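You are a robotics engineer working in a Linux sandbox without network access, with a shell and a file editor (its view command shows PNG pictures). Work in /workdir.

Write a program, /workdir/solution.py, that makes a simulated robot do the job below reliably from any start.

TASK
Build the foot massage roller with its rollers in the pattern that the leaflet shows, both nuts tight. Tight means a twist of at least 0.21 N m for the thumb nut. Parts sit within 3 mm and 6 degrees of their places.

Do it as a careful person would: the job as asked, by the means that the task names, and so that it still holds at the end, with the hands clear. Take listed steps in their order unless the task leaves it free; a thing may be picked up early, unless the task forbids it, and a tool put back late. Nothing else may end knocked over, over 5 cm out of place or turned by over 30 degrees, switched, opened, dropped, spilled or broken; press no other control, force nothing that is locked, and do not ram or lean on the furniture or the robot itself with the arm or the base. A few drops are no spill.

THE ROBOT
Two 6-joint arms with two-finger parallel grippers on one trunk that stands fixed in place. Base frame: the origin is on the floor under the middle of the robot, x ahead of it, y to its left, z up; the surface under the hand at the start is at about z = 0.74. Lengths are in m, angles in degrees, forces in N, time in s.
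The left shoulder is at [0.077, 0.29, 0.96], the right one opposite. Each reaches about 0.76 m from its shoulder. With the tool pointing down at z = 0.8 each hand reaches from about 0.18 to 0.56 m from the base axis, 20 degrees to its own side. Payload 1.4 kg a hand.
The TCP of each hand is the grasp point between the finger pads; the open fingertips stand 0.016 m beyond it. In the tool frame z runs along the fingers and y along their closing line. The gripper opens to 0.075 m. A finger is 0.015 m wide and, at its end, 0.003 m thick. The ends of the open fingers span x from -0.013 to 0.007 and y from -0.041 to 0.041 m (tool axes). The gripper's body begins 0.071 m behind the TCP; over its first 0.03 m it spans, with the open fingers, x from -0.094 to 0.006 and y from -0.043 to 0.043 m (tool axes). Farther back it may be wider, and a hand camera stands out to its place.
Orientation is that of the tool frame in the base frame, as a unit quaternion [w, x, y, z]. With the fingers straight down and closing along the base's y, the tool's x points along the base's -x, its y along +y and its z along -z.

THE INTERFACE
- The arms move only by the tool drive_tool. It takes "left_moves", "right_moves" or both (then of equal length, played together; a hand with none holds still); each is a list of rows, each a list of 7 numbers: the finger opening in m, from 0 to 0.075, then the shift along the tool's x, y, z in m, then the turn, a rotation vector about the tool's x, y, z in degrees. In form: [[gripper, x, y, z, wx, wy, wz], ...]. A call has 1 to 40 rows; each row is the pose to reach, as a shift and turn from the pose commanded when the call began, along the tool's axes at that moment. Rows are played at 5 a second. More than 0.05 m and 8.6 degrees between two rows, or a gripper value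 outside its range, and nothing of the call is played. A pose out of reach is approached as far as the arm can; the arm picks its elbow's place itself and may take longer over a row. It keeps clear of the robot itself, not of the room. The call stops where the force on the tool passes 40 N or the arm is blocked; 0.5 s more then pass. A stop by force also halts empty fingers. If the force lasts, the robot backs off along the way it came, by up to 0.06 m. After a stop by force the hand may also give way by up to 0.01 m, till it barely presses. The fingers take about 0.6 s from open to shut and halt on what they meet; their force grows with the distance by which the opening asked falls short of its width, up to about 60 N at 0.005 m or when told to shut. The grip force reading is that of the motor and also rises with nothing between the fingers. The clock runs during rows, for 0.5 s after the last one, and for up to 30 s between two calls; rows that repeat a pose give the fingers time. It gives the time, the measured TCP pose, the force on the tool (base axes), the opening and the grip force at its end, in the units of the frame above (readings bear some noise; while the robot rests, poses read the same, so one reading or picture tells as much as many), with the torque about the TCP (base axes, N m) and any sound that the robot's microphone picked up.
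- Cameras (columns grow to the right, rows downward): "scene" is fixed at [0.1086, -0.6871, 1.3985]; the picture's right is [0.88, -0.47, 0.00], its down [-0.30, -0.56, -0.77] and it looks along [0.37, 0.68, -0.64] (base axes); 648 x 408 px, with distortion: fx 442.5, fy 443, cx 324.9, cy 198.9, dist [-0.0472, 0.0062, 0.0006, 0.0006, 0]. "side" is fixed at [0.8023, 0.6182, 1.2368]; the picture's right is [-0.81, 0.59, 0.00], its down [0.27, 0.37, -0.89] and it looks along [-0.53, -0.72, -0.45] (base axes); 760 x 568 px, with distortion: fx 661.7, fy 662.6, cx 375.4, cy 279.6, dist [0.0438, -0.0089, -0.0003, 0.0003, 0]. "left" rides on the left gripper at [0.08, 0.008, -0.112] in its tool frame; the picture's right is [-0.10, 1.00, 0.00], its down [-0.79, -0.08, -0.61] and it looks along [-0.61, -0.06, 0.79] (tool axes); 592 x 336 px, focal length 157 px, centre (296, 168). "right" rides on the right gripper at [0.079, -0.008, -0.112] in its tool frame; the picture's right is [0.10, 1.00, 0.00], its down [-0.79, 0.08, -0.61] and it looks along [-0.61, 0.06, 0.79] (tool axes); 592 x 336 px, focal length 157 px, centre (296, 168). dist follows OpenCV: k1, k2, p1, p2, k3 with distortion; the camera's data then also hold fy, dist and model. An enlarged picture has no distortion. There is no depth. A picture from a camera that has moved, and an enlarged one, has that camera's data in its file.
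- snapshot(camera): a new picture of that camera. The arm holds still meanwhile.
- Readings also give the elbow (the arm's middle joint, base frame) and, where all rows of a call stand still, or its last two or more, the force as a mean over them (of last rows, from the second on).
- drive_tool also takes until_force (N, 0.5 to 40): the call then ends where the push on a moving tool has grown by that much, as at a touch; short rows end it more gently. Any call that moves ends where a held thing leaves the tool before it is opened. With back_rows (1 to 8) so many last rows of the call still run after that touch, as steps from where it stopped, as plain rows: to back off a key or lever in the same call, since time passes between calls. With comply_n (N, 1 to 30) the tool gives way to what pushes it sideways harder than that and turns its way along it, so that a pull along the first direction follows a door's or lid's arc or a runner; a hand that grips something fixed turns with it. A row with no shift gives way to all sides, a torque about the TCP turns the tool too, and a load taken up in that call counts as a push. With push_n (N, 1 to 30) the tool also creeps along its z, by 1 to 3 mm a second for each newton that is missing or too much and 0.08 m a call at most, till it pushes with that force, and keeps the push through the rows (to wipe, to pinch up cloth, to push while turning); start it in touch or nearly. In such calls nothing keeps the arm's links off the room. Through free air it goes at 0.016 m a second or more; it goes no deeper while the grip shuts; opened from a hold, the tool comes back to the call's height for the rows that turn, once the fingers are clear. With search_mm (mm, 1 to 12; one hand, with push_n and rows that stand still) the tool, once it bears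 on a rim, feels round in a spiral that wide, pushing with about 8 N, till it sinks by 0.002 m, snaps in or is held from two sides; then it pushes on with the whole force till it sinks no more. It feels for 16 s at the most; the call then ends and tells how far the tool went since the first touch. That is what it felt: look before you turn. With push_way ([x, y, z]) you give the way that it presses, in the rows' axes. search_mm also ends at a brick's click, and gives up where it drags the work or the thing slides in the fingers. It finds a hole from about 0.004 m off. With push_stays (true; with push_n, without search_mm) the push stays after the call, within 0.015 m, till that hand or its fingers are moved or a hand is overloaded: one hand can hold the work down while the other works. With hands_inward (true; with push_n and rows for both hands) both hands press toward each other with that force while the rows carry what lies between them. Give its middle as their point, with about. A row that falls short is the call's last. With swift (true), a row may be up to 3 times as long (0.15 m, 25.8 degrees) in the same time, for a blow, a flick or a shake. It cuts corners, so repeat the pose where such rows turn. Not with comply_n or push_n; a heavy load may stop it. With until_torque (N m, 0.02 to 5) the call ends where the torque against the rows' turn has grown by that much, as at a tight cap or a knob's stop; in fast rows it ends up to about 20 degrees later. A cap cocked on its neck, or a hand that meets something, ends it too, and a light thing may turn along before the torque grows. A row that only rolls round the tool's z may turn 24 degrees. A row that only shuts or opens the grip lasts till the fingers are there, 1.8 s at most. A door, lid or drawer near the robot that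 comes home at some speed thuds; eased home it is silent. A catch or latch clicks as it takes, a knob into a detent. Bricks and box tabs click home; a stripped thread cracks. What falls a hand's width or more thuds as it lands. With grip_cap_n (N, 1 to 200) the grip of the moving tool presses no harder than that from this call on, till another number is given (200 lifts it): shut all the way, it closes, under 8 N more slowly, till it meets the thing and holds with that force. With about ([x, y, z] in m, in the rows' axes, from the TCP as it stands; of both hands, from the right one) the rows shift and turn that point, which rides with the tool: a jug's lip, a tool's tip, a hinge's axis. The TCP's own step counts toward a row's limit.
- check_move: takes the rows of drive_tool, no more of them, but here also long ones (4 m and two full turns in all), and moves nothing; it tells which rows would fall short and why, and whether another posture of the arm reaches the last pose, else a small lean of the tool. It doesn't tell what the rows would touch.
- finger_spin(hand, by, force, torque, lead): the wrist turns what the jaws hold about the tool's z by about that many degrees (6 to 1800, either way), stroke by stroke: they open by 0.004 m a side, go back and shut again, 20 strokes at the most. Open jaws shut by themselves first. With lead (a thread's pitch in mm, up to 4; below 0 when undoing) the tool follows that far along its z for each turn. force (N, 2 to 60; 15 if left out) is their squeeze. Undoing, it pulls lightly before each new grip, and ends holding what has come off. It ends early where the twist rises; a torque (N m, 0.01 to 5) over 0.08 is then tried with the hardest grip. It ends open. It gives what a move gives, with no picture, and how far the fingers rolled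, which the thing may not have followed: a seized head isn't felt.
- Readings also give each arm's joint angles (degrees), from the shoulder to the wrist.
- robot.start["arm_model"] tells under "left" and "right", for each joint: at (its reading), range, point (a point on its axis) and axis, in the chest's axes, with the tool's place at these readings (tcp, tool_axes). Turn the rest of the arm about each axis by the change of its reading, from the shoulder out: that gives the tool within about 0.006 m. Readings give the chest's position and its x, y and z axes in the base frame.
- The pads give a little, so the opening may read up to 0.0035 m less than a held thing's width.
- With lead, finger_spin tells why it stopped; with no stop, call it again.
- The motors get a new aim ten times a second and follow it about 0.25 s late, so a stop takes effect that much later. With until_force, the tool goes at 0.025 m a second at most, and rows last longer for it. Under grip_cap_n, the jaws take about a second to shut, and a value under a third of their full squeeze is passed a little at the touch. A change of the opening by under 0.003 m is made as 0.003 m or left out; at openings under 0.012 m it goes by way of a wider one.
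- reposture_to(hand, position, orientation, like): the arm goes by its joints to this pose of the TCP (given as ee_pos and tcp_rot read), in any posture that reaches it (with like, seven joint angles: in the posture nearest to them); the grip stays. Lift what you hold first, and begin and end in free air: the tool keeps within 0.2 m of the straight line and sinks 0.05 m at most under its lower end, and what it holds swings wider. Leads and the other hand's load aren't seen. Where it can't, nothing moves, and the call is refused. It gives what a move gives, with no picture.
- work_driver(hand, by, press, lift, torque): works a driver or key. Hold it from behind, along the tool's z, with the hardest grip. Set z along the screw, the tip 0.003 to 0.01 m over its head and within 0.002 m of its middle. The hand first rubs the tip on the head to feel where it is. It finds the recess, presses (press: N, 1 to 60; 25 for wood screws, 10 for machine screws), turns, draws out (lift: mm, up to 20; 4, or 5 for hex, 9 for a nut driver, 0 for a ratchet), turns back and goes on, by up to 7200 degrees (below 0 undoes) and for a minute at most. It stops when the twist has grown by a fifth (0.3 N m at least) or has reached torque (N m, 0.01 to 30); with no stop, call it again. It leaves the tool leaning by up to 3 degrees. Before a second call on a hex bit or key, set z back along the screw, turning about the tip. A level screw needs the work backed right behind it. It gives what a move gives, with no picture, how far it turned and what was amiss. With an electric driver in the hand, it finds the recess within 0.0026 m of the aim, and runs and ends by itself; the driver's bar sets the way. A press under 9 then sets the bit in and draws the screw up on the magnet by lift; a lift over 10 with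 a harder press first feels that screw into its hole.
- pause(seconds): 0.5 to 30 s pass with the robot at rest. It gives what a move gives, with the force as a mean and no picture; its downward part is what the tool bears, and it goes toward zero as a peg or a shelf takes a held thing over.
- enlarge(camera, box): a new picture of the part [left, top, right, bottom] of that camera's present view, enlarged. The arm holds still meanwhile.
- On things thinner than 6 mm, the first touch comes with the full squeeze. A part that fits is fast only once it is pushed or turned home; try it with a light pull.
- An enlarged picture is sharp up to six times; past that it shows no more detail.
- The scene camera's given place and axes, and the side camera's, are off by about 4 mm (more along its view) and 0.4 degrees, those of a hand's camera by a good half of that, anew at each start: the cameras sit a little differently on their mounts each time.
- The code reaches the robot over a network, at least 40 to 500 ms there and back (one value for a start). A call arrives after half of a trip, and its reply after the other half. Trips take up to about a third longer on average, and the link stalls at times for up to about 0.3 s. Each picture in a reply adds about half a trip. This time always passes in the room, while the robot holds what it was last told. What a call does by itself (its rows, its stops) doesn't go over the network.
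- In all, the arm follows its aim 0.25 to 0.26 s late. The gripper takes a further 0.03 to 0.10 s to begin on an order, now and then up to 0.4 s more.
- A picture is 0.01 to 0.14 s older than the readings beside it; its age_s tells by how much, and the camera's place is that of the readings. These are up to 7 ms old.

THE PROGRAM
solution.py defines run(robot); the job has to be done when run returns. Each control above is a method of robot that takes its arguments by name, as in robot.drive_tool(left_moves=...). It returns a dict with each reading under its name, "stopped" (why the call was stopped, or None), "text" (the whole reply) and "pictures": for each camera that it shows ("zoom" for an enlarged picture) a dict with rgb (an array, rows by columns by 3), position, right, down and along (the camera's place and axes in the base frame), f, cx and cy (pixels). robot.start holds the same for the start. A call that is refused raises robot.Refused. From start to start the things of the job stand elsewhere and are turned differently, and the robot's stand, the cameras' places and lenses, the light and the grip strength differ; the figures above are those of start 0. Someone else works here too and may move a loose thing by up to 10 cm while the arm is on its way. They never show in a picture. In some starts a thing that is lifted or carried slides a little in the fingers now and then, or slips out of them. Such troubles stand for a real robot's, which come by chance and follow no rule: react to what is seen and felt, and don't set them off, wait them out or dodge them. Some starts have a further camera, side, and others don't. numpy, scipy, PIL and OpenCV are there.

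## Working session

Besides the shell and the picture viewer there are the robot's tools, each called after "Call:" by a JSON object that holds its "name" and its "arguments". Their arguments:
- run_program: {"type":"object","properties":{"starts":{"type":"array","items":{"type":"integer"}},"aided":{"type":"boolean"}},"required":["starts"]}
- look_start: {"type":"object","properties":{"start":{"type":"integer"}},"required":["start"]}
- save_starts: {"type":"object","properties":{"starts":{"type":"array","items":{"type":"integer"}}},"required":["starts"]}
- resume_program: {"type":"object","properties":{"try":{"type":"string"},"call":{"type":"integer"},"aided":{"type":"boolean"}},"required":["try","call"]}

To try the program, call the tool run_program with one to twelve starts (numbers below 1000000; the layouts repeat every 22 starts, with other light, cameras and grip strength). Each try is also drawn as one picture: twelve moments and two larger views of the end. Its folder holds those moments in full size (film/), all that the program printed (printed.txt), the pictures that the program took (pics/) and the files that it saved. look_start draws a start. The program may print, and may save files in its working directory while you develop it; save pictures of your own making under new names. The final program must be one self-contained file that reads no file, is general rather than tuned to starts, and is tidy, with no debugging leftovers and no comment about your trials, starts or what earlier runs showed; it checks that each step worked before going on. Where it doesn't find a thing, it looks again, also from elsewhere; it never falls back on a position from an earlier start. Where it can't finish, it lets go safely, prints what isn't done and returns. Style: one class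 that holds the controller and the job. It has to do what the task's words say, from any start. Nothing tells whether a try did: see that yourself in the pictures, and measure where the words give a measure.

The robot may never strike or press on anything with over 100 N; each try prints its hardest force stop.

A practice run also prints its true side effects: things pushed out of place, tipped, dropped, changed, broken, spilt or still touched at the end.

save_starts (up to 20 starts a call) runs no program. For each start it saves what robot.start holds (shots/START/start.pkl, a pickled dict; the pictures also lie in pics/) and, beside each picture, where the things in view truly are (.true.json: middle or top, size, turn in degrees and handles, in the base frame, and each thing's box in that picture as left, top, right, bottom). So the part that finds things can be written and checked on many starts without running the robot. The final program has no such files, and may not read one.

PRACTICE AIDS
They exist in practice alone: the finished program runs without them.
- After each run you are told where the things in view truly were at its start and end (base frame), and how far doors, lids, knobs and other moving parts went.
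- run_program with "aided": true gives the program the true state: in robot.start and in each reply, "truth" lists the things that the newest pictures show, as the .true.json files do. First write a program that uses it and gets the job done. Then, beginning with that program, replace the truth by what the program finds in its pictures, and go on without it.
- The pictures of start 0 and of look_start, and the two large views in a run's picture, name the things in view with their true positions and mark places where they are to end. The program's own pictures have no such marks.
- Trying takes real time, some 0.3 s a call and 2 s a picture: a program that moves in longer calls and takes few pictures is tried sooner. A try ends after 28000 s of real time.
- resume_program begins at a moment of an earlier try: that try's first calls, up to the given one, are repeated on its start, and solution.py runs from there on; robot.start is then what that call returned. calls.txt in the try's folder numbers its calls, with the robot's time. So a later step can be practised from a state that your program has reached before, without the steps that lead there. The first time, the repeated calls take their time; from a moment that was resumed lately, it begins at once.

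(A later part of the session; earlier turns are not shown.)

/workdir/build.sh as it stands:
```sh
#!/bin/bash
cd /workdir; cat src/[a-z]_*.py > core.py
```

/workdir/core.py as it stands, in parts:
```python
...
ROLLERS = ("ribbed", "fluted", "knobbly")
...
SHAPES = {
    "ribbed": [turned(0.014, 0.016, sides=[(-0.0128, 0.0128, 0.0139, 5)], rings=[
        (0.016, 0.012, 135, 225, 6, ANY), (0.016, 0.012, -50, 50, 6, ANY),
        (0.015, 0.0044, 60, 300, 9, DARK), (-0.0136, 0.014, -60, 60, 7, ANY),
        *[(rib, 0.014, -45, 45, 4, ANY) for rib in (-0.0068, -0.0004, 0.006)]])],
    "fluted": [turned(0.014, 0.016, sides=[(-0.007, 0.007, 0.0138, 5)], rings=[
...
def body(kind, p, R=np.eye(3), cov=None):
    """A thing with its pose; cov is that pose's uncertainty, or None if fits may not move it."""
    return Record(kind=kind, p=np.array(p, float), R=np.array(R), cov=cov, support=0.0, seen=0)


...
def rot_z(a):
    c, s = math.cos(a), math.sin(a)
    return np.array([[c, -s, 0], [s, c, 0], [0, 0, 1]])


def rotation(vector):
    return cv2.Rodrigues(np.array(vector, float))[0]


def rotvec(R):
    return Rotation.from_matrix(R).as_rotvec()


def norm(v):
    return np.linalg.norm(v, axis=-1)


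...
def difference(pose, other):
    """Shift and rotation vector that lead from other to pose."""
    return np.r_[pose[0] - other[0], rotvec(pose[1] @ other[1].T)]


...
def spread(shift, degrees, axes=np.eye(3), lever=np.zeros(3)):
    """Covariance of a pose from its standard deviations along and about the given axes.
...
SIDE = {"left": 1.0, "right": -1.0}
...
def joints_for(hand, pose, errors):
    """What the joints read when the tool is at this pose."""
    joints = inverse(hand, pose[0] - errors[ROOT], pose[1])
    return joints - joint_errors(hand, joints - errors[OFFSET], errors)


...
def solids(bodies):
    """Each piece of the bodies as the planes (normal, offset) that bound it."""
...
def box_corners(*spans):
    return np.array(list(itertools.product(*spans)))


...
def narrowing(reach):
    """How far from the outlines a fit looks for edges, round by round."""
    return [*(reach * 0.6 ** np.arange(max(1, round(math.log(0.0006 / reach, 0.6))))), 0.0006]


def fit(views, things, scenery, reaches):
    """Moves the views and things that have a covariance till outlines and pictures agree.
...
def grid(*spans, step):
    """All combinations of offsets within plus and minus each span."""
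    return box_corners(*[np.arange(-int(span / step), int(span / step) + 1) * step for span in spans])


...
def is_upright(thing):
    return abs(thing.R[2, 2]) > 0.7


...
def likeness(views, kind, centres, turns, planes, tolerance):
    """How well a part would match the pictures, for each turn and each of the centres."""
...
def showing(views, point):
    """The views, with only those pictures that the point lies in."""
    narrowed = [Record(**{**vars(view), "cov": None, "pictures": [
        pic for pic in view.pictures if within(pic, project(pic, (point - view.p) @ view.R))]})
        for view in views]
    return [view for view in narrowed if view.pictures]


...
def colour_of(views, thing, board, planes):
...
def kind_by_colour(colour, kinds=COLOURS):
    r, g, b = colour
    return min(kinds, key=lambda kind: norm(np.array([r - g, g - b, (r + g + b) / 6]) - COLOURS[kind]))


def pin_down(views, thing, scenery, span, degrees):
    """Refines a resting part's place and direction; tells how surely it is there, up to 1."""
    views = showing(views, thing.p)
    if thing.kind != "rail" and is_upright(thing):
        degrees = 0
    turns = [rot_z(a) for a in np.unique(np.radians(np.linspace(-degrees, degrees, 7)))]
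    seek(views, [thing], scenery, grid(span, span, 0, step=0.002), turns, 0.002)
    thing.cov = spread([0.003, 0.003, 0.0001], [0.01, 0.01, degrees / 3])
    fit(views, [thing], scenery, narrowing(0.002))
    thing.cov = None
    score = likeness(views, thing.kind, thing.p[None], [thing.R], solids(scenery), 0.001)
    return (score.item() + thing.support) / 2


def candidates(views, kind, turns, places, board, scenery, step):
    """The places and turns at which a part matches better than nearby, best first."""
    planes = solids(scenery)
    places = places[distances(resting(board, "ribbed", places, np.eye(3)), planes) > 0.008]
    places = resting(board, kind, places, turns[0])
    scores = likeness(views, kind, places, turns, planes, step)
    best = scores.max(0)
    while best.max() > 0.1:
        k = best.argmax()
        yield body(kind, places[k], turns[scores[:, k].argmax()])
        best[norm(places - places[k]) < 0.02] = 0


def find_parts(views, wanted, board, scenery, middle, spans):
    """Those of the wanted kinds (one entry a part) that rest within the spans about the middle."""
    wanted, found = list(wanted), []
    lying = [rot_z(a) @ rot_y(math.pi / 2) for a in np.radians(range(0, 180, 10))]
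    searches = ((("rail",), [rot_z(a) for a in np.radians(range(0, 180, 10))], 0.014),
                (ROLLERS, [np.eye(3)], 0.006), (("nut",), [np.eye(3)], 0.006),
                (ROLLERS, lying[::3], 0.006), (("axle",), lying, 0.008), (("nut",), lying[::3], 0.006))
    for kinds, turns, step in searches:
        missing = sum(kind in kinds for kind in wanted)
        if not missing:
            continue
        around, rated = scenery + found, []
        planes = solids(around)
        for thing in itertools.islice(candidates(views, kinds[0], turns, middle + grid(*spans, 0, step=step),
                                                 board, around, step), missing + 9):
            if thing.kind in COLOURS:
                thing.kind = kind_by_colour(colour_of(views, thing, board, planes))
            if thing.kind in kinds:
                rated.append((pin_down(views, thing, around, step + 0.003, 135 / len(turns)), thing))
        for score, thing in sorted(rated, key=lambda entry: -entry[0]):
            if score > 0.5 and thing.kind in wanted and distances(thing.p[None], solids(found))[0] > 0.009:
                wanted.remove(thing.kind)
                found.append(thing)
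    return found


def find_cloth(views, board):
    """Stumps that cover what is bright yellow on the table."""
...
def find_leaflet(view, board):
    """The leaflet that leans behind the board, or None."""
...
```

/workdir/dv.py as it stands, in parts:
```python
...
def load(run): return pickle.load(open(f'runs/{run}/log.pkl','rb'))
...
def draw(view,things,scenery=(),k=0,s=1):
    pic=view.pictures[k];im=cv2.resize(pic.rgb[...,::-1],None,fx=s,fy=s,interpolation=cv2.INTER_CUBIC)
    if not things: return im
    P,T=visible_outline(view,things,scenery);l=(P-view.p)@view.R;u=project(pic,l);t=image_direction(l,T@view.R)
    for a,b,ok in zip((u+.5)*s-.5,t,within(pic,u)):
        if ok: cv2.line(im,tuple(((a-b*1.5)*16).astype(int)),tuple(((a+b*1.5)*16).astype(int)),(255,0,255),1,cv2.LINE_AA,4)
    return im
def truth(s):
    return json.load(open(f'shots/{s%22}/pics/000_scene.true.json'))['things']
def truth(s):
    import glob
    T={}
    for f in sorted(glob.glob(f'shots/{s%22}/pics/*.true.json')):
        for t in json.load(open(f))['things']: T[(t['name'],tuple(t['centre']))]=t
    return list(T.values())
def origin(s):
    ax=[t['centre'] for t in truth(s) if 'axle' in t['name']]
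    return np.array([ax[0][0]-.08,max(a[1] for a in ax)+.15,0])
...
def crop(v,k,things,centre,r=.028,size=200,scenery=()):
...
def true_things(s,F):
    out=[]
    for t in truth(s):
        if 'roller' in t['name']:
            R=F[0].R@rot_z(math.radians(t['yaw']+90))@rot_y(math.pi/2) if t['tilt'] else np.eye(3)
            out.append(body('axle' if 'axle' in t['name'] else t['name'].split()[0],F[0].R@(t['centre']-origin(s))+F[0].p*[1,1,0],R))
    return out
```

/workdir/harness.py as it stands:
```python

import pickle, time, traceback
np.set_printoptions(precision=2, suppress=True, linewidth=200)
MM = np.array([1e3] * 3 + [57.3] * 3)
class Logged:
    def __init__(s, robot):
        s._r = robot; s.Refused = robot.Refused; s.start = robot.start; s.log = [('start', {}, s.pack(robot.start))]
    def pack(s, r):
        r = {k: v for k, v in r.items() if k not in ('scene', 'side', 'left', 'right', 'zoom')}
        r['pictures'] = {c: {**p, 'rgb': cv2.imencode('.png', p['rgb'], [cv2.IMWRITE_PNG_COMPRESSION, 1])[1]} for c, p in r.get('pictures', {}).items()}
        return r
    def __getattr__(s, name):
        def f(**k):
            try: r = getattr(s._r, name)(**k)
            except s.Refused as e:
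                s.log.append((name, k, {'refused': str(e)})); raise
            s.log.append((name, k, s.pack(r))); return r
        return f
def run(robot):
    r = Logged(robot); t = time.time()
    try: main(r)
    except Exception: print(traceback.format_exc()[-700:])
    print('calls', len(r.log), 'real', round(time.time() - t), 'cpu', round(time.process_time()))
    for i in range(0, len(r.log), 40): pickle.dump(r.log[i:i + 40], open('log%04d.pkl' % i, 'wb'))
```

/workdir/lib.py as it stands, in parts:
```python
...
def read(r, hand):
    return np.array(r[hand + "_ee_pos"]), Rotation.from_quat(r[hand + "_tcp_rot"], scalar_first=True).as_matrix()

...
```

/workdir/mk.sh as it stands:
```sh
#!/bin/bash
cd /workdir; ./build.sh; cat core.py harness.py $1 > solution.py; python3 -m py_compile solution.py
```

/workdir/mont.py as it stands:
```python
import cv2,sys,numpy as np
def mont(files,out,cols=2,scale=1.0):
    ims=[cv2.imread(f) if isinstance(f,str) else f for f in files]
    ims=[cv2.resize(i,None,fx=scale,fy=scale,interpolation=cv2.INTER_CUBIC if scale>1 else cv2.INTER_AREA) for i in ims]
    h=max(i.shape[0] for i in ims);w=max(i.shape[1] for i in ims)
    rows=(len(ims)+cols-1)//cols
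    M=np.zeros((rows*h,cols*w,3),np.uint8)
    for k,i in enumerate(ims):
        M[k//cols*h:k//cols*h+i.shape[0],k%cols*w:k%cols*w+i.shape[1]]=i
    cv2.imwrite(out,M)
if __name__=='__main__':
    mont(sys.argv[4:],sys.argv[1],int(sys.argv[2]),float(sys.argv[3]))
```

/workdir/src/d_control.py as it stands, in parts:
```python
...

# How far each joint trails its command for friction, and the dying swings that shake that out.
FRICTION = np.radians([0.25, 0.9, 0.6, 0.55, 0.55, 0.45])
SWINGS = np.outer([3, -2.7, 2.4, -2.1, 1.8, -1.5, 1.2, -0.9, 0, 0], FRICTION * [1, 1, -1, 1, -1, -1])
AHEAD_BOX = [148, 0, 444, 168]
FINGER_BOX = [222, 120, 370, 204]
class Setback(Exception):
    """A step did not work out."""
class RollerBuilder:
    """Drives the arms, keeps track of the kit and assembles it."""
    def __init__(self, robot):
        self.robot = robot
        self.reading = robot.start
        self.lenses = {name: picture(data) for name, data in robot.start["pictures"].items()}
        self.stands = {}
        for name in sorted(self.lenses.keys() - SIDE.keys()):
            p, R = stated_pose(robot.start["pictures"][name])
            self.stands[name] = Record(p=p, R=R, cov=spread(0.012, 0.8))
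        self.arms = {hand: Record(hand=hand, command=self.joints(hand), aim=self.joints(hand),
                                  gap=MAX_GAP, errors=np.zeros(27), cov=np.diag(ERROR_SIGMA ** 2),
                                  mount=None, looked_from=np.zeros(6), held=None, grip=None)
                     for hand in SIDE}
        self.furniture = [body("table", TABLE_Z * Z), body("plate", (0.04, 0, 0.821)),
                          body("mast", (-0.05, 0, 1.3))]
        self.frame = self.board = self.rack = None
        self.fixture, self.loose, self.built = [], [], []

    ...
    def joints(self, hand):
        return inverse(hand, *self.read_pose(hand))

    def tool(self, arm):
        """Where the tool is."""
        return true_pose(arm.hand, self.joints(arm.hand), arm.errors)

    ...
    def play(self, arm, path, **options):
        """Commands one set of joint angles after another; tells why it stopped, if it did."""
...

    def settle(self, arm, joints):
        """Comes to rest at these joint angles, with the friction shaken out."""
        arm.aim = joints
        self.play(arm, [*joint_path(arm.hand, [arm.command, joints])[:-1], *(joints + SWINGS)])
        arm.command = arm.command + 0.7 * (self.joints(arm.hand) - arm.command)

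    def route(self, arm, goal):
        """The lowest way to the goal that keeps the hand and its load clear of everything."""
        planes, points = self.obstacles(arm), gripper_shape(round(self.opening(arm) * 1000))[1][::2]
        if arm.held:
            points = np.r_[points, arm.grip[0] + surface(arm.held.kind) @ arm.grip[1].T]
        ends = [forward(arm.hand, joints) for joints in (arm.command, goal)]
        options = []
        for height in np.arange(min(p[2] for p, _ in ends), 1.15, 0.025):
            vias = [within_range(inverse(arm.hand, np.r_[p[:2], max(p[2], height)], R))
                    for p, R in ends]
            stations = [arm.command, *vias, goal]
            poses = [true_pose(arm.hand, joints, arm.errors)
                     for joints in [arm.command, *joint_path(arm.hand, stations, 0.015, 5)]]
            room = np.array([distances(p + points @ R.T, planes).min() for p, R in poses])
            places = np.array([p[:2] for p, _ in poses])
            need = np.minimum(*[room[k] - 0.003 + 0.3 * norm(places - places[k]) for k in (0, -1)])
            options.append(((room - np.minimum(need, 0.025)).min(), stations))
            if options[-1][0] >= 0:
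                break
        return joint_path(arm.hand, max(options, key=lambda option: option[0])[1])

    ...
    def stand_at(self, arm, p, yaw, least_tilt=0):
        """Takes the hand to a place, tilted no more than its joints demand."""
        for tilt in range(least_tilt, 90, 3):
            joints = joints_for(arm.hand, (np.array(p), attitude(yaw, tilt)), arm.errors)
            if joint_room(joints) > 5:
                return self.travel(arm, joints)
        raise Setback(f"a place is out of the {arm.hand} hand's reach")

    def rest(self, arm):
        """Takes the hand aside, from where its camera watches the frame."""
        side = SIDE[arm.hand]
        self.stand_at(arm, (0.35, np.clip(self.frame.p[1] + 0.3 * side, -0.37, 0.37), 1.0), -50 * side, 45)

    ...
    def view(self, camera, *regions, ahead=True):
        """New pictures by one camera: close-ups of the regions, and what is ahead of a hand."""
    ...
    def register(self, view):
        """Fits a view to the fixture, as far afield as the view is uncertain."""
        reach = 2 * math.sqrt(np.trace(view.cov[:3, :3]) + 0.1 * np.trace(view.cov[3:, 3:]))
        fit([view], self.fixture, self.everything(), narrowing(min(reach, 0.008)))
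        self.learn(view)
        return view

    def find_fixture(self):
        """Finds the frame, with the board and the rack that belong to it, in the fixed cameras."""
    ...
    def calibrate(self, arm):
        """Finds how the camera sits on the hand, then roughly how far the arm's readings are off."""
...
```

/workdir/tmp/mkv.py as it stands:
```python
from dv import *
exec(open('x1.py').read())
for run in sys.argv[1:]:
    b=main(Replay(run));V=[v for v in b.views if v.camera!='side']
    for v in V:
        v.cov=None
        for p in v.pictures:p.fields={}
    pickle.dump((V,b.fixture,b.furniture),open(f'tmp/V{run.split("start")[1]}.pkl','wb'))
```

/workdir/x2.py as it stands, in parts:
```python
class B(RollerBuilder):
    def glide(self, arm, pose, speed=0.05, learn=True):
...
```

View /workdir/tmp/m0.png

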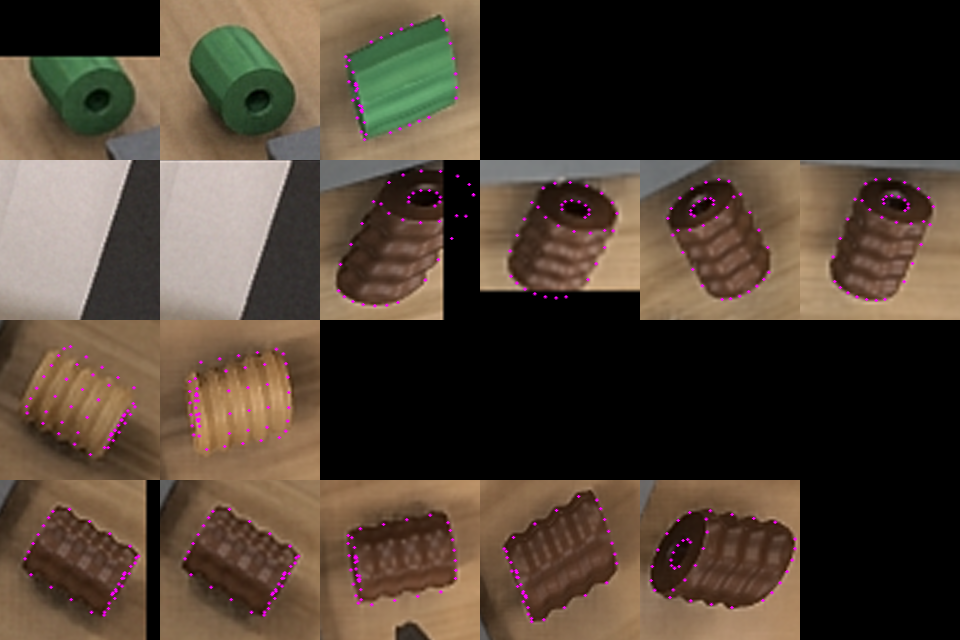

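```bash
cd /workdir && cat > tmp/t6.py <<'E'
from dv import *
for s in range(22):
    o=origin(s);T=truth(s)
    print(s,o[:2],sum('axle' not in t['name'] for t in T),[(t['name'][0],*np.round(np.array(t['centre'][:2])-o[:2],2).tolist()) for t in T if t['tilt']])
E
./py tmp/t6.py; cat runs/009_start0/calls.txt | head -20; ls runs/009_start0
```

```text
0 [ 0.45 -0.07] 12 [('f', -0.15, 0.37), ('k', 0.14, 0.27)]
1 [ 0.4  -0.02] 12 [('f', -0.19, 0.06), ('r', -0.19, 0.24)]
2 [0.45 0.08] 12 [('r', -0.19, 0.15), ('f', 0.03, 0.36), ('k', 0.11, 0.36), ('r', -0.13, 0.36), ('f', -0.19, -0.05)]
3 [ 0.45 -0.07] 12 [('k', 0.08, 0.37)]
4 [0.4  0.03] 12 [('r', -0.19, 0.32), ('k', -0.19, 0.19)]
5 [ 0.4  -0.12] 12 [('f', -0.06, 0.36), ('k', -0.18, 0.3)]
6 [0.5  0.08] 12 [('k', -0.11, 0.37), ('k', -0.19, 0.16), ('r', 0.07, 0.36), ('f', 0.14, 0.32)]
7 [ 0.4  -0.12] 12 [('r', -0.19, 0.24), ('k', 0.02, 0.36)]
8 [0.55 0.03] 12 [('r', -0.18, 0.04), ('f', -0.18, 0.11)]
9 [ 0.5  -0.07] 12 [('r', -0.19, 0.29), ('k', -0.18, 0.23), ('r', 0.01, 0.35), ('r', 0.07, 0.37)]
10 [0.45 0.08] 12 [('k', 0.15, 0.3), ('k', -0.02, 0.36), ('r', -0.19, 0.15)]
11 [ 0.5  -0.02] 12 [('f', -0.18, 0.26), ('r', -0.2, 0.33)]
12 [ 0.5  -0.12] 12 [('r', 0.16, 0.31), ('k', 0.01, 0.37), ('r', -0.19, -0.03)]
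13 [ 0.45 -0.02] 12 [('k', -0.19, 0.23)]
14 [ 0.4  -0.12] 12 [('r', 0.08, 0.35), ('r', -0.2, 0.15)]
15 [ 0.4  -0.12] 12 [('f', -0.18, 0.21), ('r', 0.15, 0.23)]
16 [0.5  0.03] 12 [('k', -0.19, 0.09)]
17 [ 0.4  -0.12] 12 [('r', -0.18, 0.05), ('f', -0.18, 0.24), ('r', -0.18, 0.11)]
18 [0.55 0.03] 12 [('r', -0.18, 0.27), ('r', -0.2, 0.15), ('k', -0.16, 0.36)]
19 [0.45 0.03] 12 [('r', -0.19, 0.22), ('k', 0.15, 0.25), ('f', -0.19, -0.12)]
20 [ 0.45 -0.12] 12 [('k', 0.01, 0.36), ('r', -0.19, 0.28)]
21 [ 0.4  -0.02] 12 [('r', -0.1, 0.36), ('k', -0.01, 0.36)]
1 0.3 s enlarge
2 0.7 s enlarge
3 5.0 s drive_tool
4 8.2 s drive_tool
5 8.4 s enlarge
6 8.8 s enlarge
7 9.2 s enlarge
8 9.5 s enlarge
9 10.0 s enlarge
10 10.4 s enlarge
11 10.8 s enlarge
12 11.2 s enlarge
13 14.3 s drive_tool
14 15.2 s drive_tool
15 15.4 s enlarge
16 15.9 s enlarge
17 18.8 s drive_tool
18 19.8 s drive_tool
19 20.0 s enlarge
20 23.0 s drive_tool
calls.txt
film
film.png
log0000.pkl
log0040.pkl
pics
printed.txt
solution.py
```

```bash
cd /workdir && python3 - <<'E'
import re
s=open('src/d_control.py').read()
s=s.replace('''# How far each joint trails its command for friction, and the dying swings that shake that out.
FRICTION = np.radians([0.25, 0.9, 0.6, 0.55, 0.55, 0.45])
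SWINGS = np.outer([3, -2.7, 2.4, -2.1, 1.8, -1.5, 1.2, -0.9, 0, 0], FRICTION * [1, 1, -1, 1, -1, -1])
''','''# How far each joint trails its command for friction.
FRICTION = np.radians([0.25, 0.9, 0.6, 0.55, 0.55, 0.45])
''')
a=s.index('    def settle(');b=s.index('    def route(')
s=s[:a]+'''    def glide(self, arm, pose, speed=0.05, free=True):
        """Moves in a straight line, each joint's command leading by its friction.

        A move through free air also teaches how far the joints trail.
        """
        start, here = self.tool(arm), self.joints(arm.hand)
        way = difference(pose, start)
        count = 1 + int(max(norm(way[:3]) / (0.2 * speed), norm(way[3:]) / 0.1))
        path = np.array([joints_for(arm.hand, (start[0] + s * way[:3], rotation(s * way[3:]) @ start[1]),
                                    arm.errors) for s in np.minimum(np.arange(1, count + 2) / count, 1)])
        lead = np.clip((path - here) / 0.0015, -1, 1)
        stopped = self.play(arm, path + arm.friction * lead)
        if stopped:
            raise Setback(f"the {arm.hand} hand was stopped: {stopped}")
        arm.aim = path[-1]
        if free:
            short = (arm.aim - self.joints(arm.hand)) * (np.abs(lead[-1]) == 1)
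            arm.command = arm.command - 0.4 * np.clip(short, -0.005, 0.005)
            arm.friction = np.clip(arm.friction + 0.15 * short * lead[-1], 0.4 * FRICTION, 1.3 * FRICTION)

'''+s[b:]
s=s.replace("mount=None, looked_from=np.zeros(6), held=None, grip=None)","friction=0.8 * FRICTION, mount=None, looked_from=np.zeros(6),\n                                  held=None, grip=None)")
open('src/d_control.py','w').write(s)
E
cat > x1.py <<'E'

def main(robot):
    b = RollerBuilder(robot); b.find_fixture()
    for arm in b.arms.values(): b.rest(arm)
    f = b.frame.p; b.views = V = []
    for c in b.stands:
        V.append(b.register(b.view(c, *[f + box_corners((-.22, .17), (y - .14, y + .14), (-.03, .02)) for y in (-.27, 0, .27)], f + box_corners((-.03, .03), (-.11, .11), (-.02, .13)))))
    S = []
    for arm in b.arms.values():
        s = SIDE[arm.hand]
        for k, (x, y, yaw) in enumerate([(-.02, .02, -15), (-.06, .1, -60), (-.12, .06, 0), (-.14, .2, 20), (-.12, .33, -15), (-.02, .33, 0), (.05, .25, -10), (.03, .1, 10)]):
            try: b.stand_at(arm, f + [x, s * y, .2], s * yaw, 20 if k<2 else 0)
            except Setback as e: print(arm.hand, k, e); continue
            b.play(arm, [arm.command])
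            V.append(b.register(b.view(arm.hand)) if k else b.calibrate(arm))
            S.append(round(float(b.board.support) * 100))
        b.stand_at(arm, (f[0] - .01, f[1] + .02 * s, 1.08), 0, 45); b.play(arm, [arm.command])
        V.append(b.view(arm.hand))
        b.rest(arm)
    print(S)
    return b
E
./mk.sh x1.py
```

```text
(no output)
```

Call:
{"name": "run_program", "arguments": {"starts": [2,9,12,17,18,14], "aided": true}}

```text
start 2: the program ran to its end; ended at 74 s after 70 calls; force stops 0; side effects: none; picture: runs/011_start2/film.png
truly, at the start (base frame, m): roller axle middle [0.53, -0.07, 0.814], turned -90.0 degrees; roller axle middle [0.53, -0.118, 0.814], turned -90.0 degrees; roller axle middle [0.53, -0.166, 0.814], turned -90.0 degrees; roller axle middle [0.53, -0.214, 0.814], turned -90.0 degrees; ribbed roller middle [0.259, 0.233, 0.754], turned 98.0 degrees; fluted roller middle [0.48, 0.44, 0.754], turned 171.0 degrees; fluted roller middle [0.442, -0.119, 0.768], turned -109.0 degrees; ribbed roller middle [0.552, 0.341, 0.768], turned 144.0 degrees; knobbly roller middle [0.476, -0.057, 0.768], turned 125.0 degrees; knobbly roller middle [0.453, 0.367, 0.768], turned 94.0 degrees; knobbly roller middle [0.3, -0.216, 0.768], turned -166.0 degrees; knobbly roller middle [0.559, 0.444, 0.754], turned -175.0 degrees; ribbed roller middle [0.316, 0.436, 0.754], turned 7.0 degrees; fluted roller middle [0.26, 0.026, 0.754], turned 94.0 degrees; fluted roller middle [0.495, -0.228, 0.768], turned -110.0 degrees; ribbed roller middle [0.503, 0.241, 0.768], turned 76.0 degrees
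truly, at the end (base frame, m): roller axle middle [0.53, -0.07, 0.814], turned -90.0 degrees; roller axle middle [0.53, -0.118, 0.814], turned -90.0 degrees; roller axle middle [0.53, -0.166, 0.814], turned -90.0 degrees; roller axle middle [0.53, -0.214, 0.814], turned -90.0 degrees; ribbed roller middle [0.259, 0.233, 0.754], turned 98.0 degrees; fluted roller middle [0.48, 0.44, 0.754], turned 171.0 degrees; fluted roller middle [0.442, -0.119, 0.768], turned -109.0 degrees; ribbed roller middle [0.552, 0.341, 0.768], turned 144.0 degrees; knobbly roller middle [0.476, -0.057, 0.768], turned 125.0 degrees; knobbly roller middle [0.453, 0.367, 0.768], turned 94.0 degrees; knobbly roller middle [0.3, -0.216, 0.768], turned -166.0 degrees; knobbly roller middle [0.559, 0.444, 0.754], turned -175.0 degrees; ribbed roller middle [0.316, 0.436, 0.754], turned 7.0 degrees; fluted roller middle [0.26, 0.026, 0.754], turned 94.0 degrees; fluted roller middle [0.495, -0.228, 0.768], turned -110.0 degrees; ribbed roller middle [0.503, 0.241, 0.768], turned 76.0 degrees
[38, 95, 75, 75, 100, 68, 53, 48, 63, 73, 79, 80, 95, 61, 57, 40]
calls 71 real 74 cpu 5

start 9: the program ran to its end; ended at 67 s after 70 calls; force stops 0; side effects: none; picture: runs/011_start9/film.png
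truly, at the start (base frame, m): roller axle middle [0.58, -0.22, 0.814], turned -90.0 degrees; roller axle middle [0.58, -0.268, 0.814], turned -90.0 degrees; roller axle middle [0.58, -0.316, 0.814], turned -90.0 degrees; roller axle middle [0.58, -0.364, 0.814], turned -90.0 degrees; ribbed roller middle [0.601, 0.158, 0.768], turned -165.0 degrees; fluted roller middle [0.529, 0.133, 0.768], turned -46.0 degrees; fluted roller middle [0.528, -0.31, 0.768], turned 66.0 degrees; ribbed roller middle [0.314, 0.221, 0.754], turned -80.0 degrees; knobbly roller middle [0.315, 0.163, 0.754], turned -92.0 degrees; knobbly roller middle [0.462, 0.096, 0.768], turned 99.0 degrees; knobbly roller middle [0.466, -0.371, 0.768], turned 52.0 degrees; knobbly roller middle [0.606, 0.101, 0.768], turned -89.0 degrees; ribbed roller middle [0.509, 0.284, 0.754], turned 168.0 degrees; fluted roller middle [0.508, 0.205, 0.768], turned -9.0 degrees; fluted roller middle [0.5, -0.236, 0.768], turned -90.0 degrees; ribbed roller middle [0.571, 0.3, 0.754], turned 176.0 degrees
truly, at the end (base frame, m): roller axle middle [0.58, -0.22, 0.814], turned -90.0 degrees; roller axle middle [0.58, -0.268, 0.814], turned -90.0 degrees; roller axle middle [0.58, -0.316, 0.814], turned -90.0 degrees; roller axle middle [0.58, -0.364, 0.814], turned -90.0 degrees; ribbed roller middle [0.601, 0.158, 0.768], turned -165.0 degrees; fluted roller middle [0.529, 0.133, 0.768], turned -46.0 degrees; fluted roller middle [0.528, -0.31, 0.768], turned 66.0 degrees; ribbed roller middle [0.314, 0.221, 0.754], turned -80.0 degrees; knobbly roller middle [0.315, 0.163, 0.754], turned -92.0 degrees; knobbly roller middle [0.462, 0.096, 0.768], turned 99.0 degrees; knobbly roller middle [0.466, -0.371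, 0.768], turned 52.0 degrees; knobbly roller middle [0.606, 0.101, 0.768], turned -89.0 degrees; ribbed roller middle [0.509, 0.284, 0.754], turned 168.0 degrees; fluted roller middle [0.508, 0.205, 0.768], turned -9.0 degrees; fluted roller middle [0.5, -0.236, 0.768], turned -90.0 degrees; ribbed roller middle [0.571, 0.3, 0.754], turned 176.0 degrees
[85, 95, 84, 97, 100, 88, 90, 87, 82, 79, 92, 90, 93, 89, 70, 96]
calls 71 real 71 cpu 5

start 12: the program ran to its end; ended at 70 s after 70 calls; force stops 0; side effects: none; picture: runs/011_start12/film.png
truly, at the start (base frame, m): roller axle middle [0.58, -0.27, 0.814], turned -90.0 degrees; roller axle middle [0.58, -0.318, 0.814], turned -90.0 degrees; roller axle middle [0.58, -0.366, 0.814], turned -90.0 degrees; roller axle middle [0.58, -0.414, 0.814], turned -90.0 degrees; ribbed roller middle [0.349, 0.003, 0.768], turned 25.0 degrees; fluted roller middle [0.438, 0.155, 0.768], turned 89.0 degrees; fluted roller middle [0.453, -0.368, 0.768], turned 53.0 degrees; ribbed roller middle [0.655, 0.19, 0.754], turned -95.0 degrees; knobbly roller middle [0.509, 0.253, 0.754], turned 172.0 degrees; knobbly roller middle [0.413, 0.078, 0.768], turned 95.0 degrees; knobbly roller middle [0.53, -0.373, 0.768], turned 89.0 degrees; knobbly roller middle [0.383, 0.183, 0.768], turned 71.0 degrees; ribbed roller middle [0.479, 0.091, 0.768], turned -71.0 degrees; fluted roller middle [0.551, 0.019, 0.768], turned 135.0 degrees; fluted roller middle [0.544, -0.423, 0.768], turned 95.0 degrees; ribbed roller middle [0.31, -0.152, 0.754], turned -88.0 degrees
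truly, at the end (base frame, m): roller axle middle [0.58, -0.27, 0.814], turned -90.0 degrees; roller axle middle [0.58, -0.318, 0.814], turned -90.0 degrees; roller axle middle [0.58, -0.366, 0.814], turned -90.0 degrees; roller axle middle [0.58, -0.414, 0.814], turned -90.0 degrees; ribbed roller middle [0.349, 0.003, 0.768], turned 25.0 degrees; fluted roller middle [0.438, 0.155, 0.768], turned 89.0 degrees; fluted roller middle [0.453, -0.368, 0.768], turned 53.0 degrees; ribbed roller middle [0.655, 0.19, 0.754], turned -95.0 degrees; knobbly roller middle [0.509, 0.253, 0.754], turned 172.0 degrees; knobbly roller middle [0.413, 0.078, 0.768], turned 95.0 degrees; knobbly roller middle [0.53, -0.373, 0.768], turned 89.0 degrees; knobbly roller middle [0.383, 0.183, 0.768], turned 71.0 degrees; ribbed roller middle [0.479, 0.091, 0.768], turned -71.0 degrees; fluted roller middle [0.551, 0.019, 0.768], turned 135.0 degrees; fluted roller middle [0.544, -0.423, 0.768], turned 95.0 degrees; ribbed roller middle [0.31, -0.152, 0.754], turned -88.0 degrees
[89, 92, 91, 86, 89, 98, 100, 100, 95, 79, 78, 82, 95, 70, 67, 89]
calls 71 real 72 cpu 5

start 17: the program ran to its end; ended at 92 s after 70 calls; force stops 0; side effects: none; picture: runs/011_start17/film.png
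truly, at the start (base frame, m): roller axle middle [0.48, -0.27, 0.814], turned -90.0 degrees; roller axle middle [0.48, -0.318, 0.814], turned -90.0 degrees; roller axle middle [0.48, -0.366, 0.814], turned -90.0 degrees; roller axle middle [0.48, -0.414, 0.814], turned -90.0 degrees; ribbed roller middle [0.221, -0.072, 0.754], turned -89.0 degrees; fluted roller middle [0.22, 0.115, 0.754], turned 96.0 degrees; fluted roller middle [0.417, -0.286, 0.768], turned 132.0 degrees; ribbed roller middle [0.459, 0.178, 0.768], turned 136.0 degrees; knobbly roller middle [0.292, 0.131, 0.768], turned 140.0 degrees; knobbly roller middle [0.299, 0.19, 0.768], turned -137.0 degrees; knobbly roller middle [0.266, -0.331, 0.768], turned 114.0 degrees; knobbly roller middle [0.415, 0.024, 0.768], turned 4.0 degrees; ribbed roller middle [0.501, 0.105, 0.768], turned 57.0 degrees; fluted roller middle [0.496, -0.011, 0.768], turned -164.0 degrees; fluted roller middle [0.347, -0.313, 0.768], turned 177.0 degrees; ribbed roller middle [0.219, -0.006, 0.754], turned 88.0 degrees
truly, at the end (base frame, m): roller axle middle [0.48, -0.27, 0.814], turned -90.0 degrees; roller axle middle [0.48, -0.318, 0.814], turned -90.0 degrees; roller axle middle [0.48, -0.366, 0.814], turned -90.0 degrees; roller axle middle [0.48, -0.414, 0.814], turned -90.0 degrees; ribbed roller middle [0.221, -0.072, 0.754], turned -89.0 degrees; fluted roller middle [0.22, 0.115, 0.754], turned 96.0 degrees; fluted roller middle [0.417, -0.286, 0.768], turned 132.0 degrees; ribbed roller middle [0.459, 0.178, 0.768], turned 136.0 degrees; knobbly roller middle [0.292, 0.131, 0.768], turned 140.0 degrees; knobbly roller middle [0.299, 0.19, 0.768], turned -137.0 degrees; knobbly roller middle [0.266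, -0.331, 0.768], turned 114.0 degrees; knobbly roller middle [0.415, 0.024, 0.768], turned 4.0 degrees; ribbed roller middle [0.501, 0.105, 0.768], turned 57.0 degrees; fluted roller middle [0.496, -0.011, 0.768], turned -164.0 degrees; fluted roller middle [0.347, -0.313, 0.768], turned 177.0 degrees; ribbed roller middle [0.219, -0.006, 0.754], turned 88.0 degrees
[94, 56, 70, 76, 91, 89, 88, 82, 80, 81, 88, 84, 89, 92, 86, 84]
calls 71 real 86 cpu 5

start 18: the program ran to its end; ended at 84 s after 70 calls; force stops 0; side effects: none; picture: runs/011_start18/film.png
truly, at the start (base frame, m): roller axle middle [0.63, -0.12, 0.814], turned -90.0 degrees; roller axle middle [0.63, -0.168, 0.814], turned -90.0 degrees; roller axle middle [0.63, -0.216, 0.814], turned -90.0 degrees; roller axle middle [0.63, -0.264, 0.814], turned -90.0 degrees; ribbed roller middle [0.367, 0.3, 0.754], turned 90.0 degrees; fluted roller middle [0.572, 0.303, 0.768], turned -75.0 degrees; fluted roller middle [0.555, -0.139, 0.768], turned -17.0 degrees; ribbed roller middle [0.354, 0.179, 0.754], turned -89.0 degrees; knobbly roller middle [0.393, 0.392, 0.754], turned -176.0 degrees; knobbly roller middle [0.471, 0.185, 0.768], turned -9.0 degrees; knobbly roller middle [0.521, -0.247, 0.768], turned 121.0 degrees; knobbly roller middle [0.468, 0.338, 0.768], turned 61.0 degrees; ribbed roller middle [0.454, 0.274, 0.768], turned -33.0 degrees; fluted roller middle [0.608, -0.083, 0.768], turned -149.0 degrees; fluted roller middle [0.408, -0.151, 0.768], turned 84.0 degrees; ribbed roller middle [0.622, 0.345, 0.768], turned -5.0 degrees
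truly, at the end (base frame, m): roller axle middle [0.63, -0.12, 0.814], turned -90.0 degrees; roller axle middle [0.63, -0.168, 0.814], turned -90.0 degrees; roller axle middle [0.63, -0.216, 0.814], turned -90.0 degrees; roller axle middle [0.63, -0.264, 0.814], turned -90.0 degrees; ribbed roller middle [0.367, 0.3, 0.754], turned 90.0 degrees; fluted roller middle [0.572, 0.303, 0.768], turned -75.0 degrees; fluted roller middle [0.555, -0.139, 0.768], turned -17.0 degrees; ribbed roller middle [0.354, 0.179, 0.754], turned -89.0 degrees; knobbly roller middle [0.393, 0.392, 0.754], turned -176.0 degrees; knobbly roller middle [0.471, 0.185, 0.768], turned -9.0 degrees; knobbly roller middle [0.521, -0.247, 0.768], turned 121.0 degrees; knobbly roller middle [0.468, 0.338, 0.768], turned 61.0 degrees; ribbed roller middle [0.454, 0.274, 0.768], turned -33.0 degrees; fluted roller middle [0.608, -0.083, 0.768], turned -149.0 degrees; fluted roller middle [0.408, -0.151, 0.768], turned 84.0 degrees; ribbed roller middle [0.622, 0.345, 0.768], turned -5.0 degrees
[100, 85, 87, 87, 95, 91, 92, 93, 92, 87, 88, 59, 84, 65, 92, 95]
calls 71 real 77 cpu 5

start 14: the program ran to its end; ended at 74 s after 70 calls; force stops 0; side effects: none; picture: runs/011_start14/film.png
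truly, at the start (base frame, m): roller axle middle [0.48, -0.27, 0.814], turned -90.0 degrees; roller axle middle [0.48, -0.318, 0.814], turned -90.0 degrees; roller axle middle [0.48, -0.366, 0.814], turned -90.0 degrees; roller axle middle [0.48, -0.414, 0.814], turned -90.0 degrees; ribbed roller middle [0.47, 0.108, 0.768], turned -90.0 degrees; fluted roller middle [0.29, 0.17, 0.768], turned -90.0 degrees; fluted roller middle [0.353, -0.434, 0.768], turned 163.0 degrees; ribbed roller middle [0.484, 0.232, 0.754], turned 1.0 degrees; knobbly roller middle [0.497, -0.134, 0.768], turned -74.0 degrees; knobbly roller middle [0.389, 0.073, 0.768], turned 75.0 degrees; knobbly roller middle [0.246, -0.312, 0.768], turned 30.0 degrees; knobbly roller middle [0.35, 0.121, 0.768], turned 68.0 degrees; ribbed roller middle [0.201, 0.027, 0.754], turned 85.0 degrees; fluted roller middle [0.248, 0.177, 0.768], turned -178.0 degrees; fluted roller middle [0.351, -0.286, 0.768], turned 179.0 degrees; ribbed roller middle [0.427, 0.204, 0.768], turned -177.0 degrees
truly, at the end (base frame, m): roller axle middle [0.48, -0.27, 0.814], turned -90.0 degrees; roller axle middle [0.48, -0.318, 0.814], turned -90.0 degrees; roller axle middle [0.48, -0.366, 0.814], turned -90.0 degrees; roller axle middle [0.48, -0.414, 0.814], turned -90.0 degrees; ribbed roller middle [0.47, 0.108, 0.768], turned -90.0 degrees; fluted roller middle [0.29, 0.17, 0.768], turned -90.0 degrees; fluted roller middle [0.353, -0.434, 0.768], turned 163.0 degrees; ribbed roller middle [0.484, 0.232, 0.754], turned 1.0 degrees; knobbly roller middle [0.497, -0.134, 0.768], turned -74.0 degrees; knobbly roller middle [0.389, 0.073, 0.768], turned 75.0 degrees; knobbly roller middle [0.246, -0.312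, 0.768], turned 30.0 degrees; knobbly roller middle [0.35, 0.121, 0.768], turned 68.0 degrees; ribbed roller middle [0.201, 0.027, 0.754], turned 85.0 degrees; fluted roller middle [0.248, 0.177, 0.768], turned -178.0 degrees; fluted roller middle [0.351, -0.286, 0.768], turned 179.0 degrees; ribbed roller middle [0.427, 0.204, 0.768], turned -177.0 degrees
[89, 74, 74, 80, 76, 75, 49, 70, 95, 66, 75, 52, 58, 73, 82, 87]
calls 71 real 76 cpu 5
```

```bash
cd /workdir && ./py tmp/mkv.py 011_start{2,9,12,17,18,14} && cat > tmp/t7.py <<'E'
from dv import *
s=int(sys.argv[1])
V,F,U=pickle.load(open(f'tmp/V{s}.pkl','rb'))
print(F[0].p,origin(s),np.degrees(rotvec(F[0].R)))
mont([draw(V[k],F) for k in map(int,sys.argv[2:])],'tmp/m0.png',2)
E
./py tmp/t7.py 2 1 2 4 7 8 17
```

```text
[38, 95, 75, 75, 100, 68, 53, 48, 63, 73, 79, 80, 95, 61, 57, 40]
[85, 95, 84, 97, 100, 88, 90, 87, 82, 79, 92, 90, 93, 89, 70, 96]
[89, 92, 91, 86, 89, 98, 100, 100, 95, 79, 78, 82, 95, 70, 67, 89]
[94, 56, 70, 76, 91, 89, 88, 82, 80, 81, 88, 84, 89, 92, 86, 84]
[100, 85, 87, 87, 95, 91, 92, 93, 92, 87, 88, 59, 84, 65, 92, 95]
[89, 74, 74, 80, 76, 75, 49, 70, 95, 66, 75, 52, 58, 73, 82, 87]
[0.45 0.08 0.77] [0.45 0.08 0.  ] [ 0.   0.  -0.5]
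```

View /workdir/tmp/m0.png

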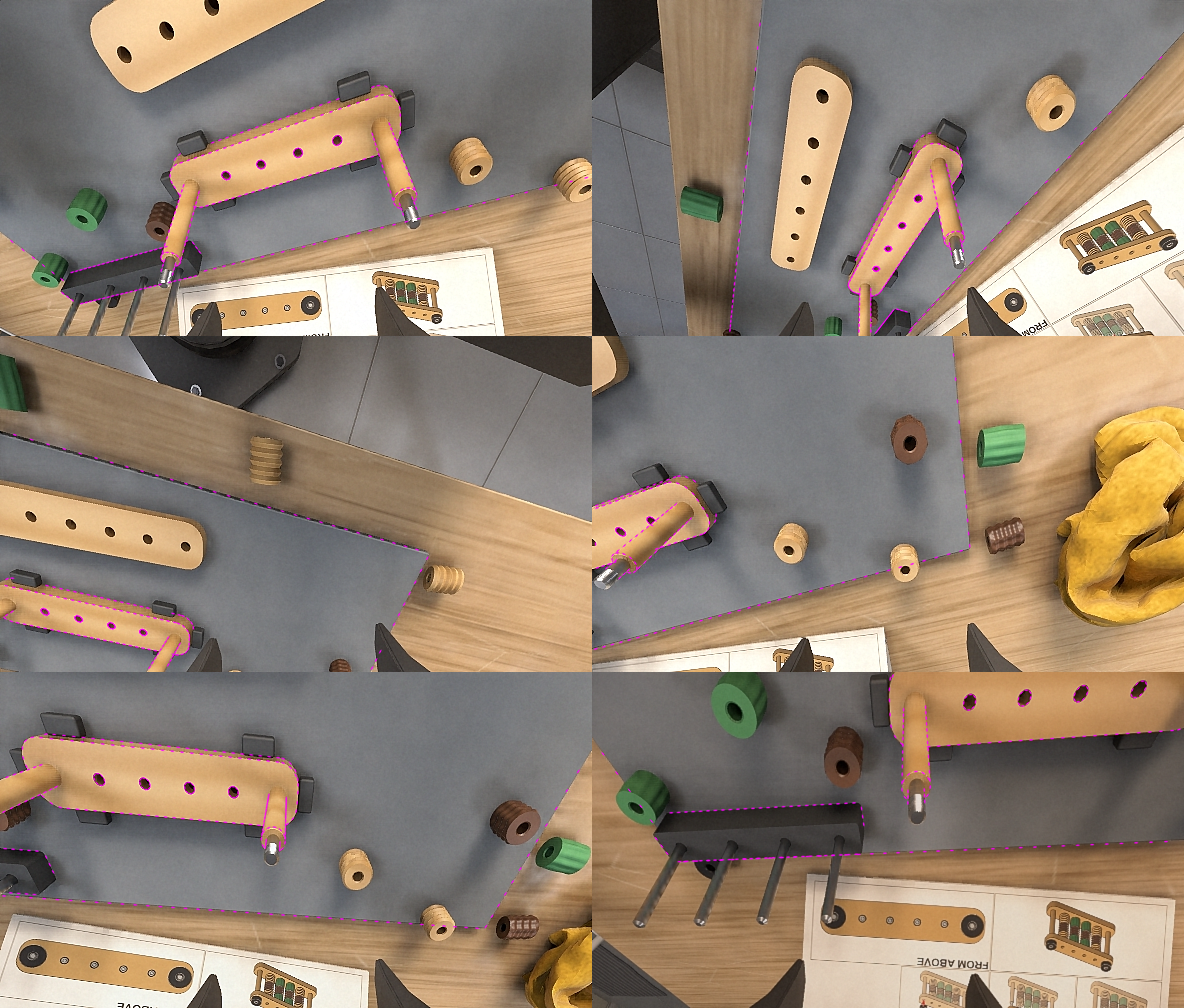

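```bash
cd /workdir && python3 - <<'E'
s=open('src/c_finding.py').read()
a=s.index('def pin_down(');b=s.index('def candidates(')
s=s[:a]+'''def pin_down(views, thing, scenery, span):
    """Refines a resting part's place and direction; tells how surely it is there, up to 1."""
    views, planes = showing(views, thing.p), solids(scenery)
    step = 0 if thing.kind != "rail" and is_upright(thing) else 0.003 / SHAPES[thing.kind][0].half.max()
    turns = [rot_z(a) @ thing.R for a in np.unique(step * np.arange(-8, 9))]
    centres = thing.p + grid(span, span, 0, step=0.002)
    scores = likeness(views, thing.kind, centres, turns, planes, 0.002)
    thing.p, thing.R = centres[scores.max(0).argmax()], turns[scores.max(1).argmax()]
    thing.cov = spread([0.003, 0.003, 0.0001], [0.01, 0.01, math.degrees(step)])
    fit(views, [thing], scenery, narrowing(0.002))
    thing.cov = None
    return (likeness(views, thing.kind, thing.p[None], [thing.R], planes, 0.001).item() + thing.support) / 2


'''+s[b:]
s=s.replace("step + 0.003, 135 / len(turns))","step + 0.003)")
open('src/c_finding.py','w').write(s)
E
./build.sh; cat > tmp/t3.py <<'E'
from dv import *
import core
pd=core.pin_down
def spy(v,t,*a):
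    t.score=pd(v,t,*a);ALL.append(t);return t.score
core.pin_down=spy
def go(s):
    global ALL;ALL=[]
    V,F,U=pickle.load(open(f'tmp/V{s}.pkl','rb'));sc=F+U
    T=true_things(s,F);T=[t for t in T if t.kind!='axle'];TP=np.array([t.p for t in T]);n=len(V)//2
    l=find_leaflet(V[n],F[1]);V=V[:n]+V[n+1:-1];cl=find_cloth(V,F[1])
    t=time.time();P=find_parts(V,[*ROLLERS*4,'nut','nut','rail'],F[1],sc+[l]*bool(l)+cl,F[1].p,(.23,.44))
    def desc(c):
        k=norm(TP-c.p).argmin();return f"{c.kind[0]}{'' if is_upright(c) else '-'}{c.score:.2f}"+(f"({norm(TP[k]-c.p)*1e3:.0f}{'' if T[k].kind==c.kind and is_upright(c)==is_upright(T[k]) else '!'})" if norm(TP[k]-c.p)<.025 else '')
    print(s,'leaflet',bool(l),len(P),round(time.time()-t),'OK:',*[desc(c) for c in P],'| REJ:',*[desc(c) for c in sorted(ALL,key=lambda c:-c.score) if not any(c is p for p in P) and c.kind!='rail'][:5],'| MISSED:',*[(t.kind,is_upright(t),t.p-F[0].p) for t in T if min(norm(p.p-t.p) for p in P)>.008])
for s in map(int,sys.argv[1:]): go(s)
E
./py tmp/t3.py 0 21 2 9 & ./py tmp/t3.py 12 17 18 14; wait
```

```text
0 leaflet True 15 11 OK: r0.91 f0.88(0) f0.85(1) f0.84(0) k0.84(1) k0.83(0) k0.83(1) r0.77(1) r0.74(1) r0.72(1) r0.70(1) n0.81 n0.73 k-0.81(1) f-0.67(2) | REJ: f0.37(6!) r0.31 n0.29 k0.28(8!) n0.27 | MISSED:
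21 leaflet True 14 12 OK: r0.94 f0.88(0) f0.88(1) k0.87(1) k0.87(1) k0.86(0) f0.85(1) f0.83(0) r0.76(1) r0.74(1) r0.71(0) n0.82 n0.78 k-0.66(1) | REJ: r-0.45(3) r0.34(7!) k0.30(11!) r-0.30 r0.26 | MISSED: ('ribbed', np.False_, array([-0.1 ,  0.36, -0.02]))
2 leaflet True 13 15 OK: r0.84 f0.87(0) k0.85(0) f0.84(0) k0.83(1) r0.77(0) r0.75(1) k0.68(1) n0.77 n0.56 k-0.73(1) f-0.71(1) f-0.70(1) | REJ: r-0.47(2) k0.33(5!) f0.30(3!) r0.29(3!) r0.29(4!) | MISSED: ('ribbed', np.False_, array([-0.19,  0.15, -0.02])) ('ribbed', np.False_, array([-0.13,  0.36, -0.02]))
9 leaflet True 14 16 OK: r0.83 f0.91(0) f0.89(0) k0.87(1) f0.86(1) k0.86(0) k0.83(1) f0.82(1) r0.71(1) n0.77 n0.77 k-0.64(1) r-0.52(2) r-0.50(1) | REJ: k0.35(5!) r0.33(5!) r0.32(3!) r0.29(4!) r-0.29 | MISSED: ('ribbed', np.False_, array([ 0.01,  0.35, -0.02]))
12 leaflet True 13 16 OK: r0.78 k0.90(0) f0.88(0) f0.84(0) f0.82(0) k0.79(1) f0.76(1) r0.72(0) k0.70(0) r0.65(1) n0.87 n0.76 k-0.59(1) | REJ: r-0.48(1) k0.33(5!) n0.28 r0.28(7!) r0.25(6!) | MISSED: ('ribbed', np.False_, array([ 0.16,  0.31, -0.02])) ('ribbed', np.False_, array([-0.19, -0.03, -0.02]))
17 leaflet True 15 14 OK: r0.86 k0.91(0) f0.88(0) f0.86(0) k0.81(1) k0.81(1) f0.80(0) k0.79(1) r0.78(1) r0.71(0) n0.81 n0.79 f-0.67(1) r-0.54(0) r-0.53(1) | REJ: r-0.39 k-0.31 r-0.29 r-0.28 r0.28(5!) | MISSED:
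18 leaflet True 13 15 OK: r0.85 f0.87(0) f0.87(0) f0.84(1) k0.83(1) f0.81(1) k0.80(0) k0.79(1) r0.71(1) r0.71(1) n0.76 n0.73 k-0.70(1) | REJ: r-0.47(1) k0.34(4!) r-0.29 r0.28(3!) r-0.28 | MISSED: ('ribbed', np.False_, array([-0.18,  0.27, -0.02])) ('ribbed', np.False_, array([-0.2 ,  0.15, -0.02]))
14 leaflet True 14 16 OK: r0.83 k0.89(0) k0.89(0) k0.83(0) f0.81(0) f0.79(1) k0.77(1) f0.73(1) r0.72(1) f0.64(0) r0.62(1) n0.77 n0.76 r-0.50(0) | REJ: n0.34(22!) n0.30(19!) r0.28(6!) r0.27(5!) r-0.27 | MISSED: ('ribbed', np.False_, array([ 0.08,  0.35, -0.02]))
```

```bash
cd /workdir && cat > tmp/t5.py <<'E'
from dv import *
ims=[]
for s in (21,2,9,12,17,18,14):
    V,F,U=pickle.load(open(f'tmp/V{s}.pkl','rb'));sc=F+U;n=len(V)//2;V=V[:n]+V[n+1:-1]
    for t in true_things(s,F):
        if is_upright(t) or t.kind!='ribbed': continue
        c=body(t.kind,t.p,t.R)
        sc1=pin_down(V,c,sc,.003);r,g,b=colour_of(V,c,F[1],solids(sc))
        print(s,round(sc1,2),c.seen,round(c.support,2),((c.p-t.p)*1e3)[:2],round(np.degrees(rotvec(c.R@t.R.T))[2]),np.array([r-g,g-b,(r+g+b)/6]),kind_by_colour((r,g,b)),likeness(V,'ribbed',c.p[None],[c.R],solids(sc),.006))
        row=[crop(v,k,[c],c.p,r=.025,size=150) for v in V for k in range(len(v.pictures))]
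        row=[r for r in row if r is not None][-3:]
        ims+=row+[np.zeros((150,150,3),np.uint8)]*(3-len(row))
mont(ims,'tmp/m0.png',9)
E
./py tmp/t5.py
```

```text
21 0.48 100 0.67 [-2.28  1.27] 3 [0.24 0.39 0.03] ribbed [[0.12]]
2 0.51 394 0.7 [-1.4   1.62] 1 [ 0.24  0.41 -0.11] ribbed [[0.09]]
2 0.53 256 0.68 [-0.13  0.35] 0 [ 0.25  0.41 -0.02] ribbed [[0.21]]
9 0.5 225 0.7 [-0.24  0.39] 0 [0.23 0.38 0.04] ribbed [[0.13]]
9 0.5 249 0.65 [0.28 0.84] 1 [0.24 0.39 0.05] ribbed [[0.28]]
9 0.5 250 0.66 [-0.2   0.98] 1 [ 0.29  0.41 -0.02] ribbed [[0.2]]
12 0.55 300 0.71 [0.11 0.27] 0 [0.25 0.41 0.02] ribbed [[0.25]]
12 0.48 314 0.66 [-0.35  0.38] 0 [0.27 0.39 0.02] ribbed [[0.12]]
17 0.55 439 0.73 [0.2  0.27] 1 [0.23 0.37 0.04] ribbed [[0.21]]
17 0.54 328 0.7 [-1.02  0.65] 0 [ 0.25  0.43 -0.01] ribbed [[0.13]]
18 0.48 281 0.67 [0.24 0.49] -2 [0.26 0.43 0.  ] ribbed [[0.09]]
18 0.54 288 0.76 [-1.27  1.04] 1 [0.23 0.37 0.07] ribbed [[0.14]]
14 0.48 294 0.62 [0.48 0.88] 2 [ 0.25  0.4  -0.01] ribbed [[0.2]]
14 0.5 341 0.69 [-0.01  0.46] 0 [ 0.23  0.4  -0.03] ribbed [[0.15]]
```

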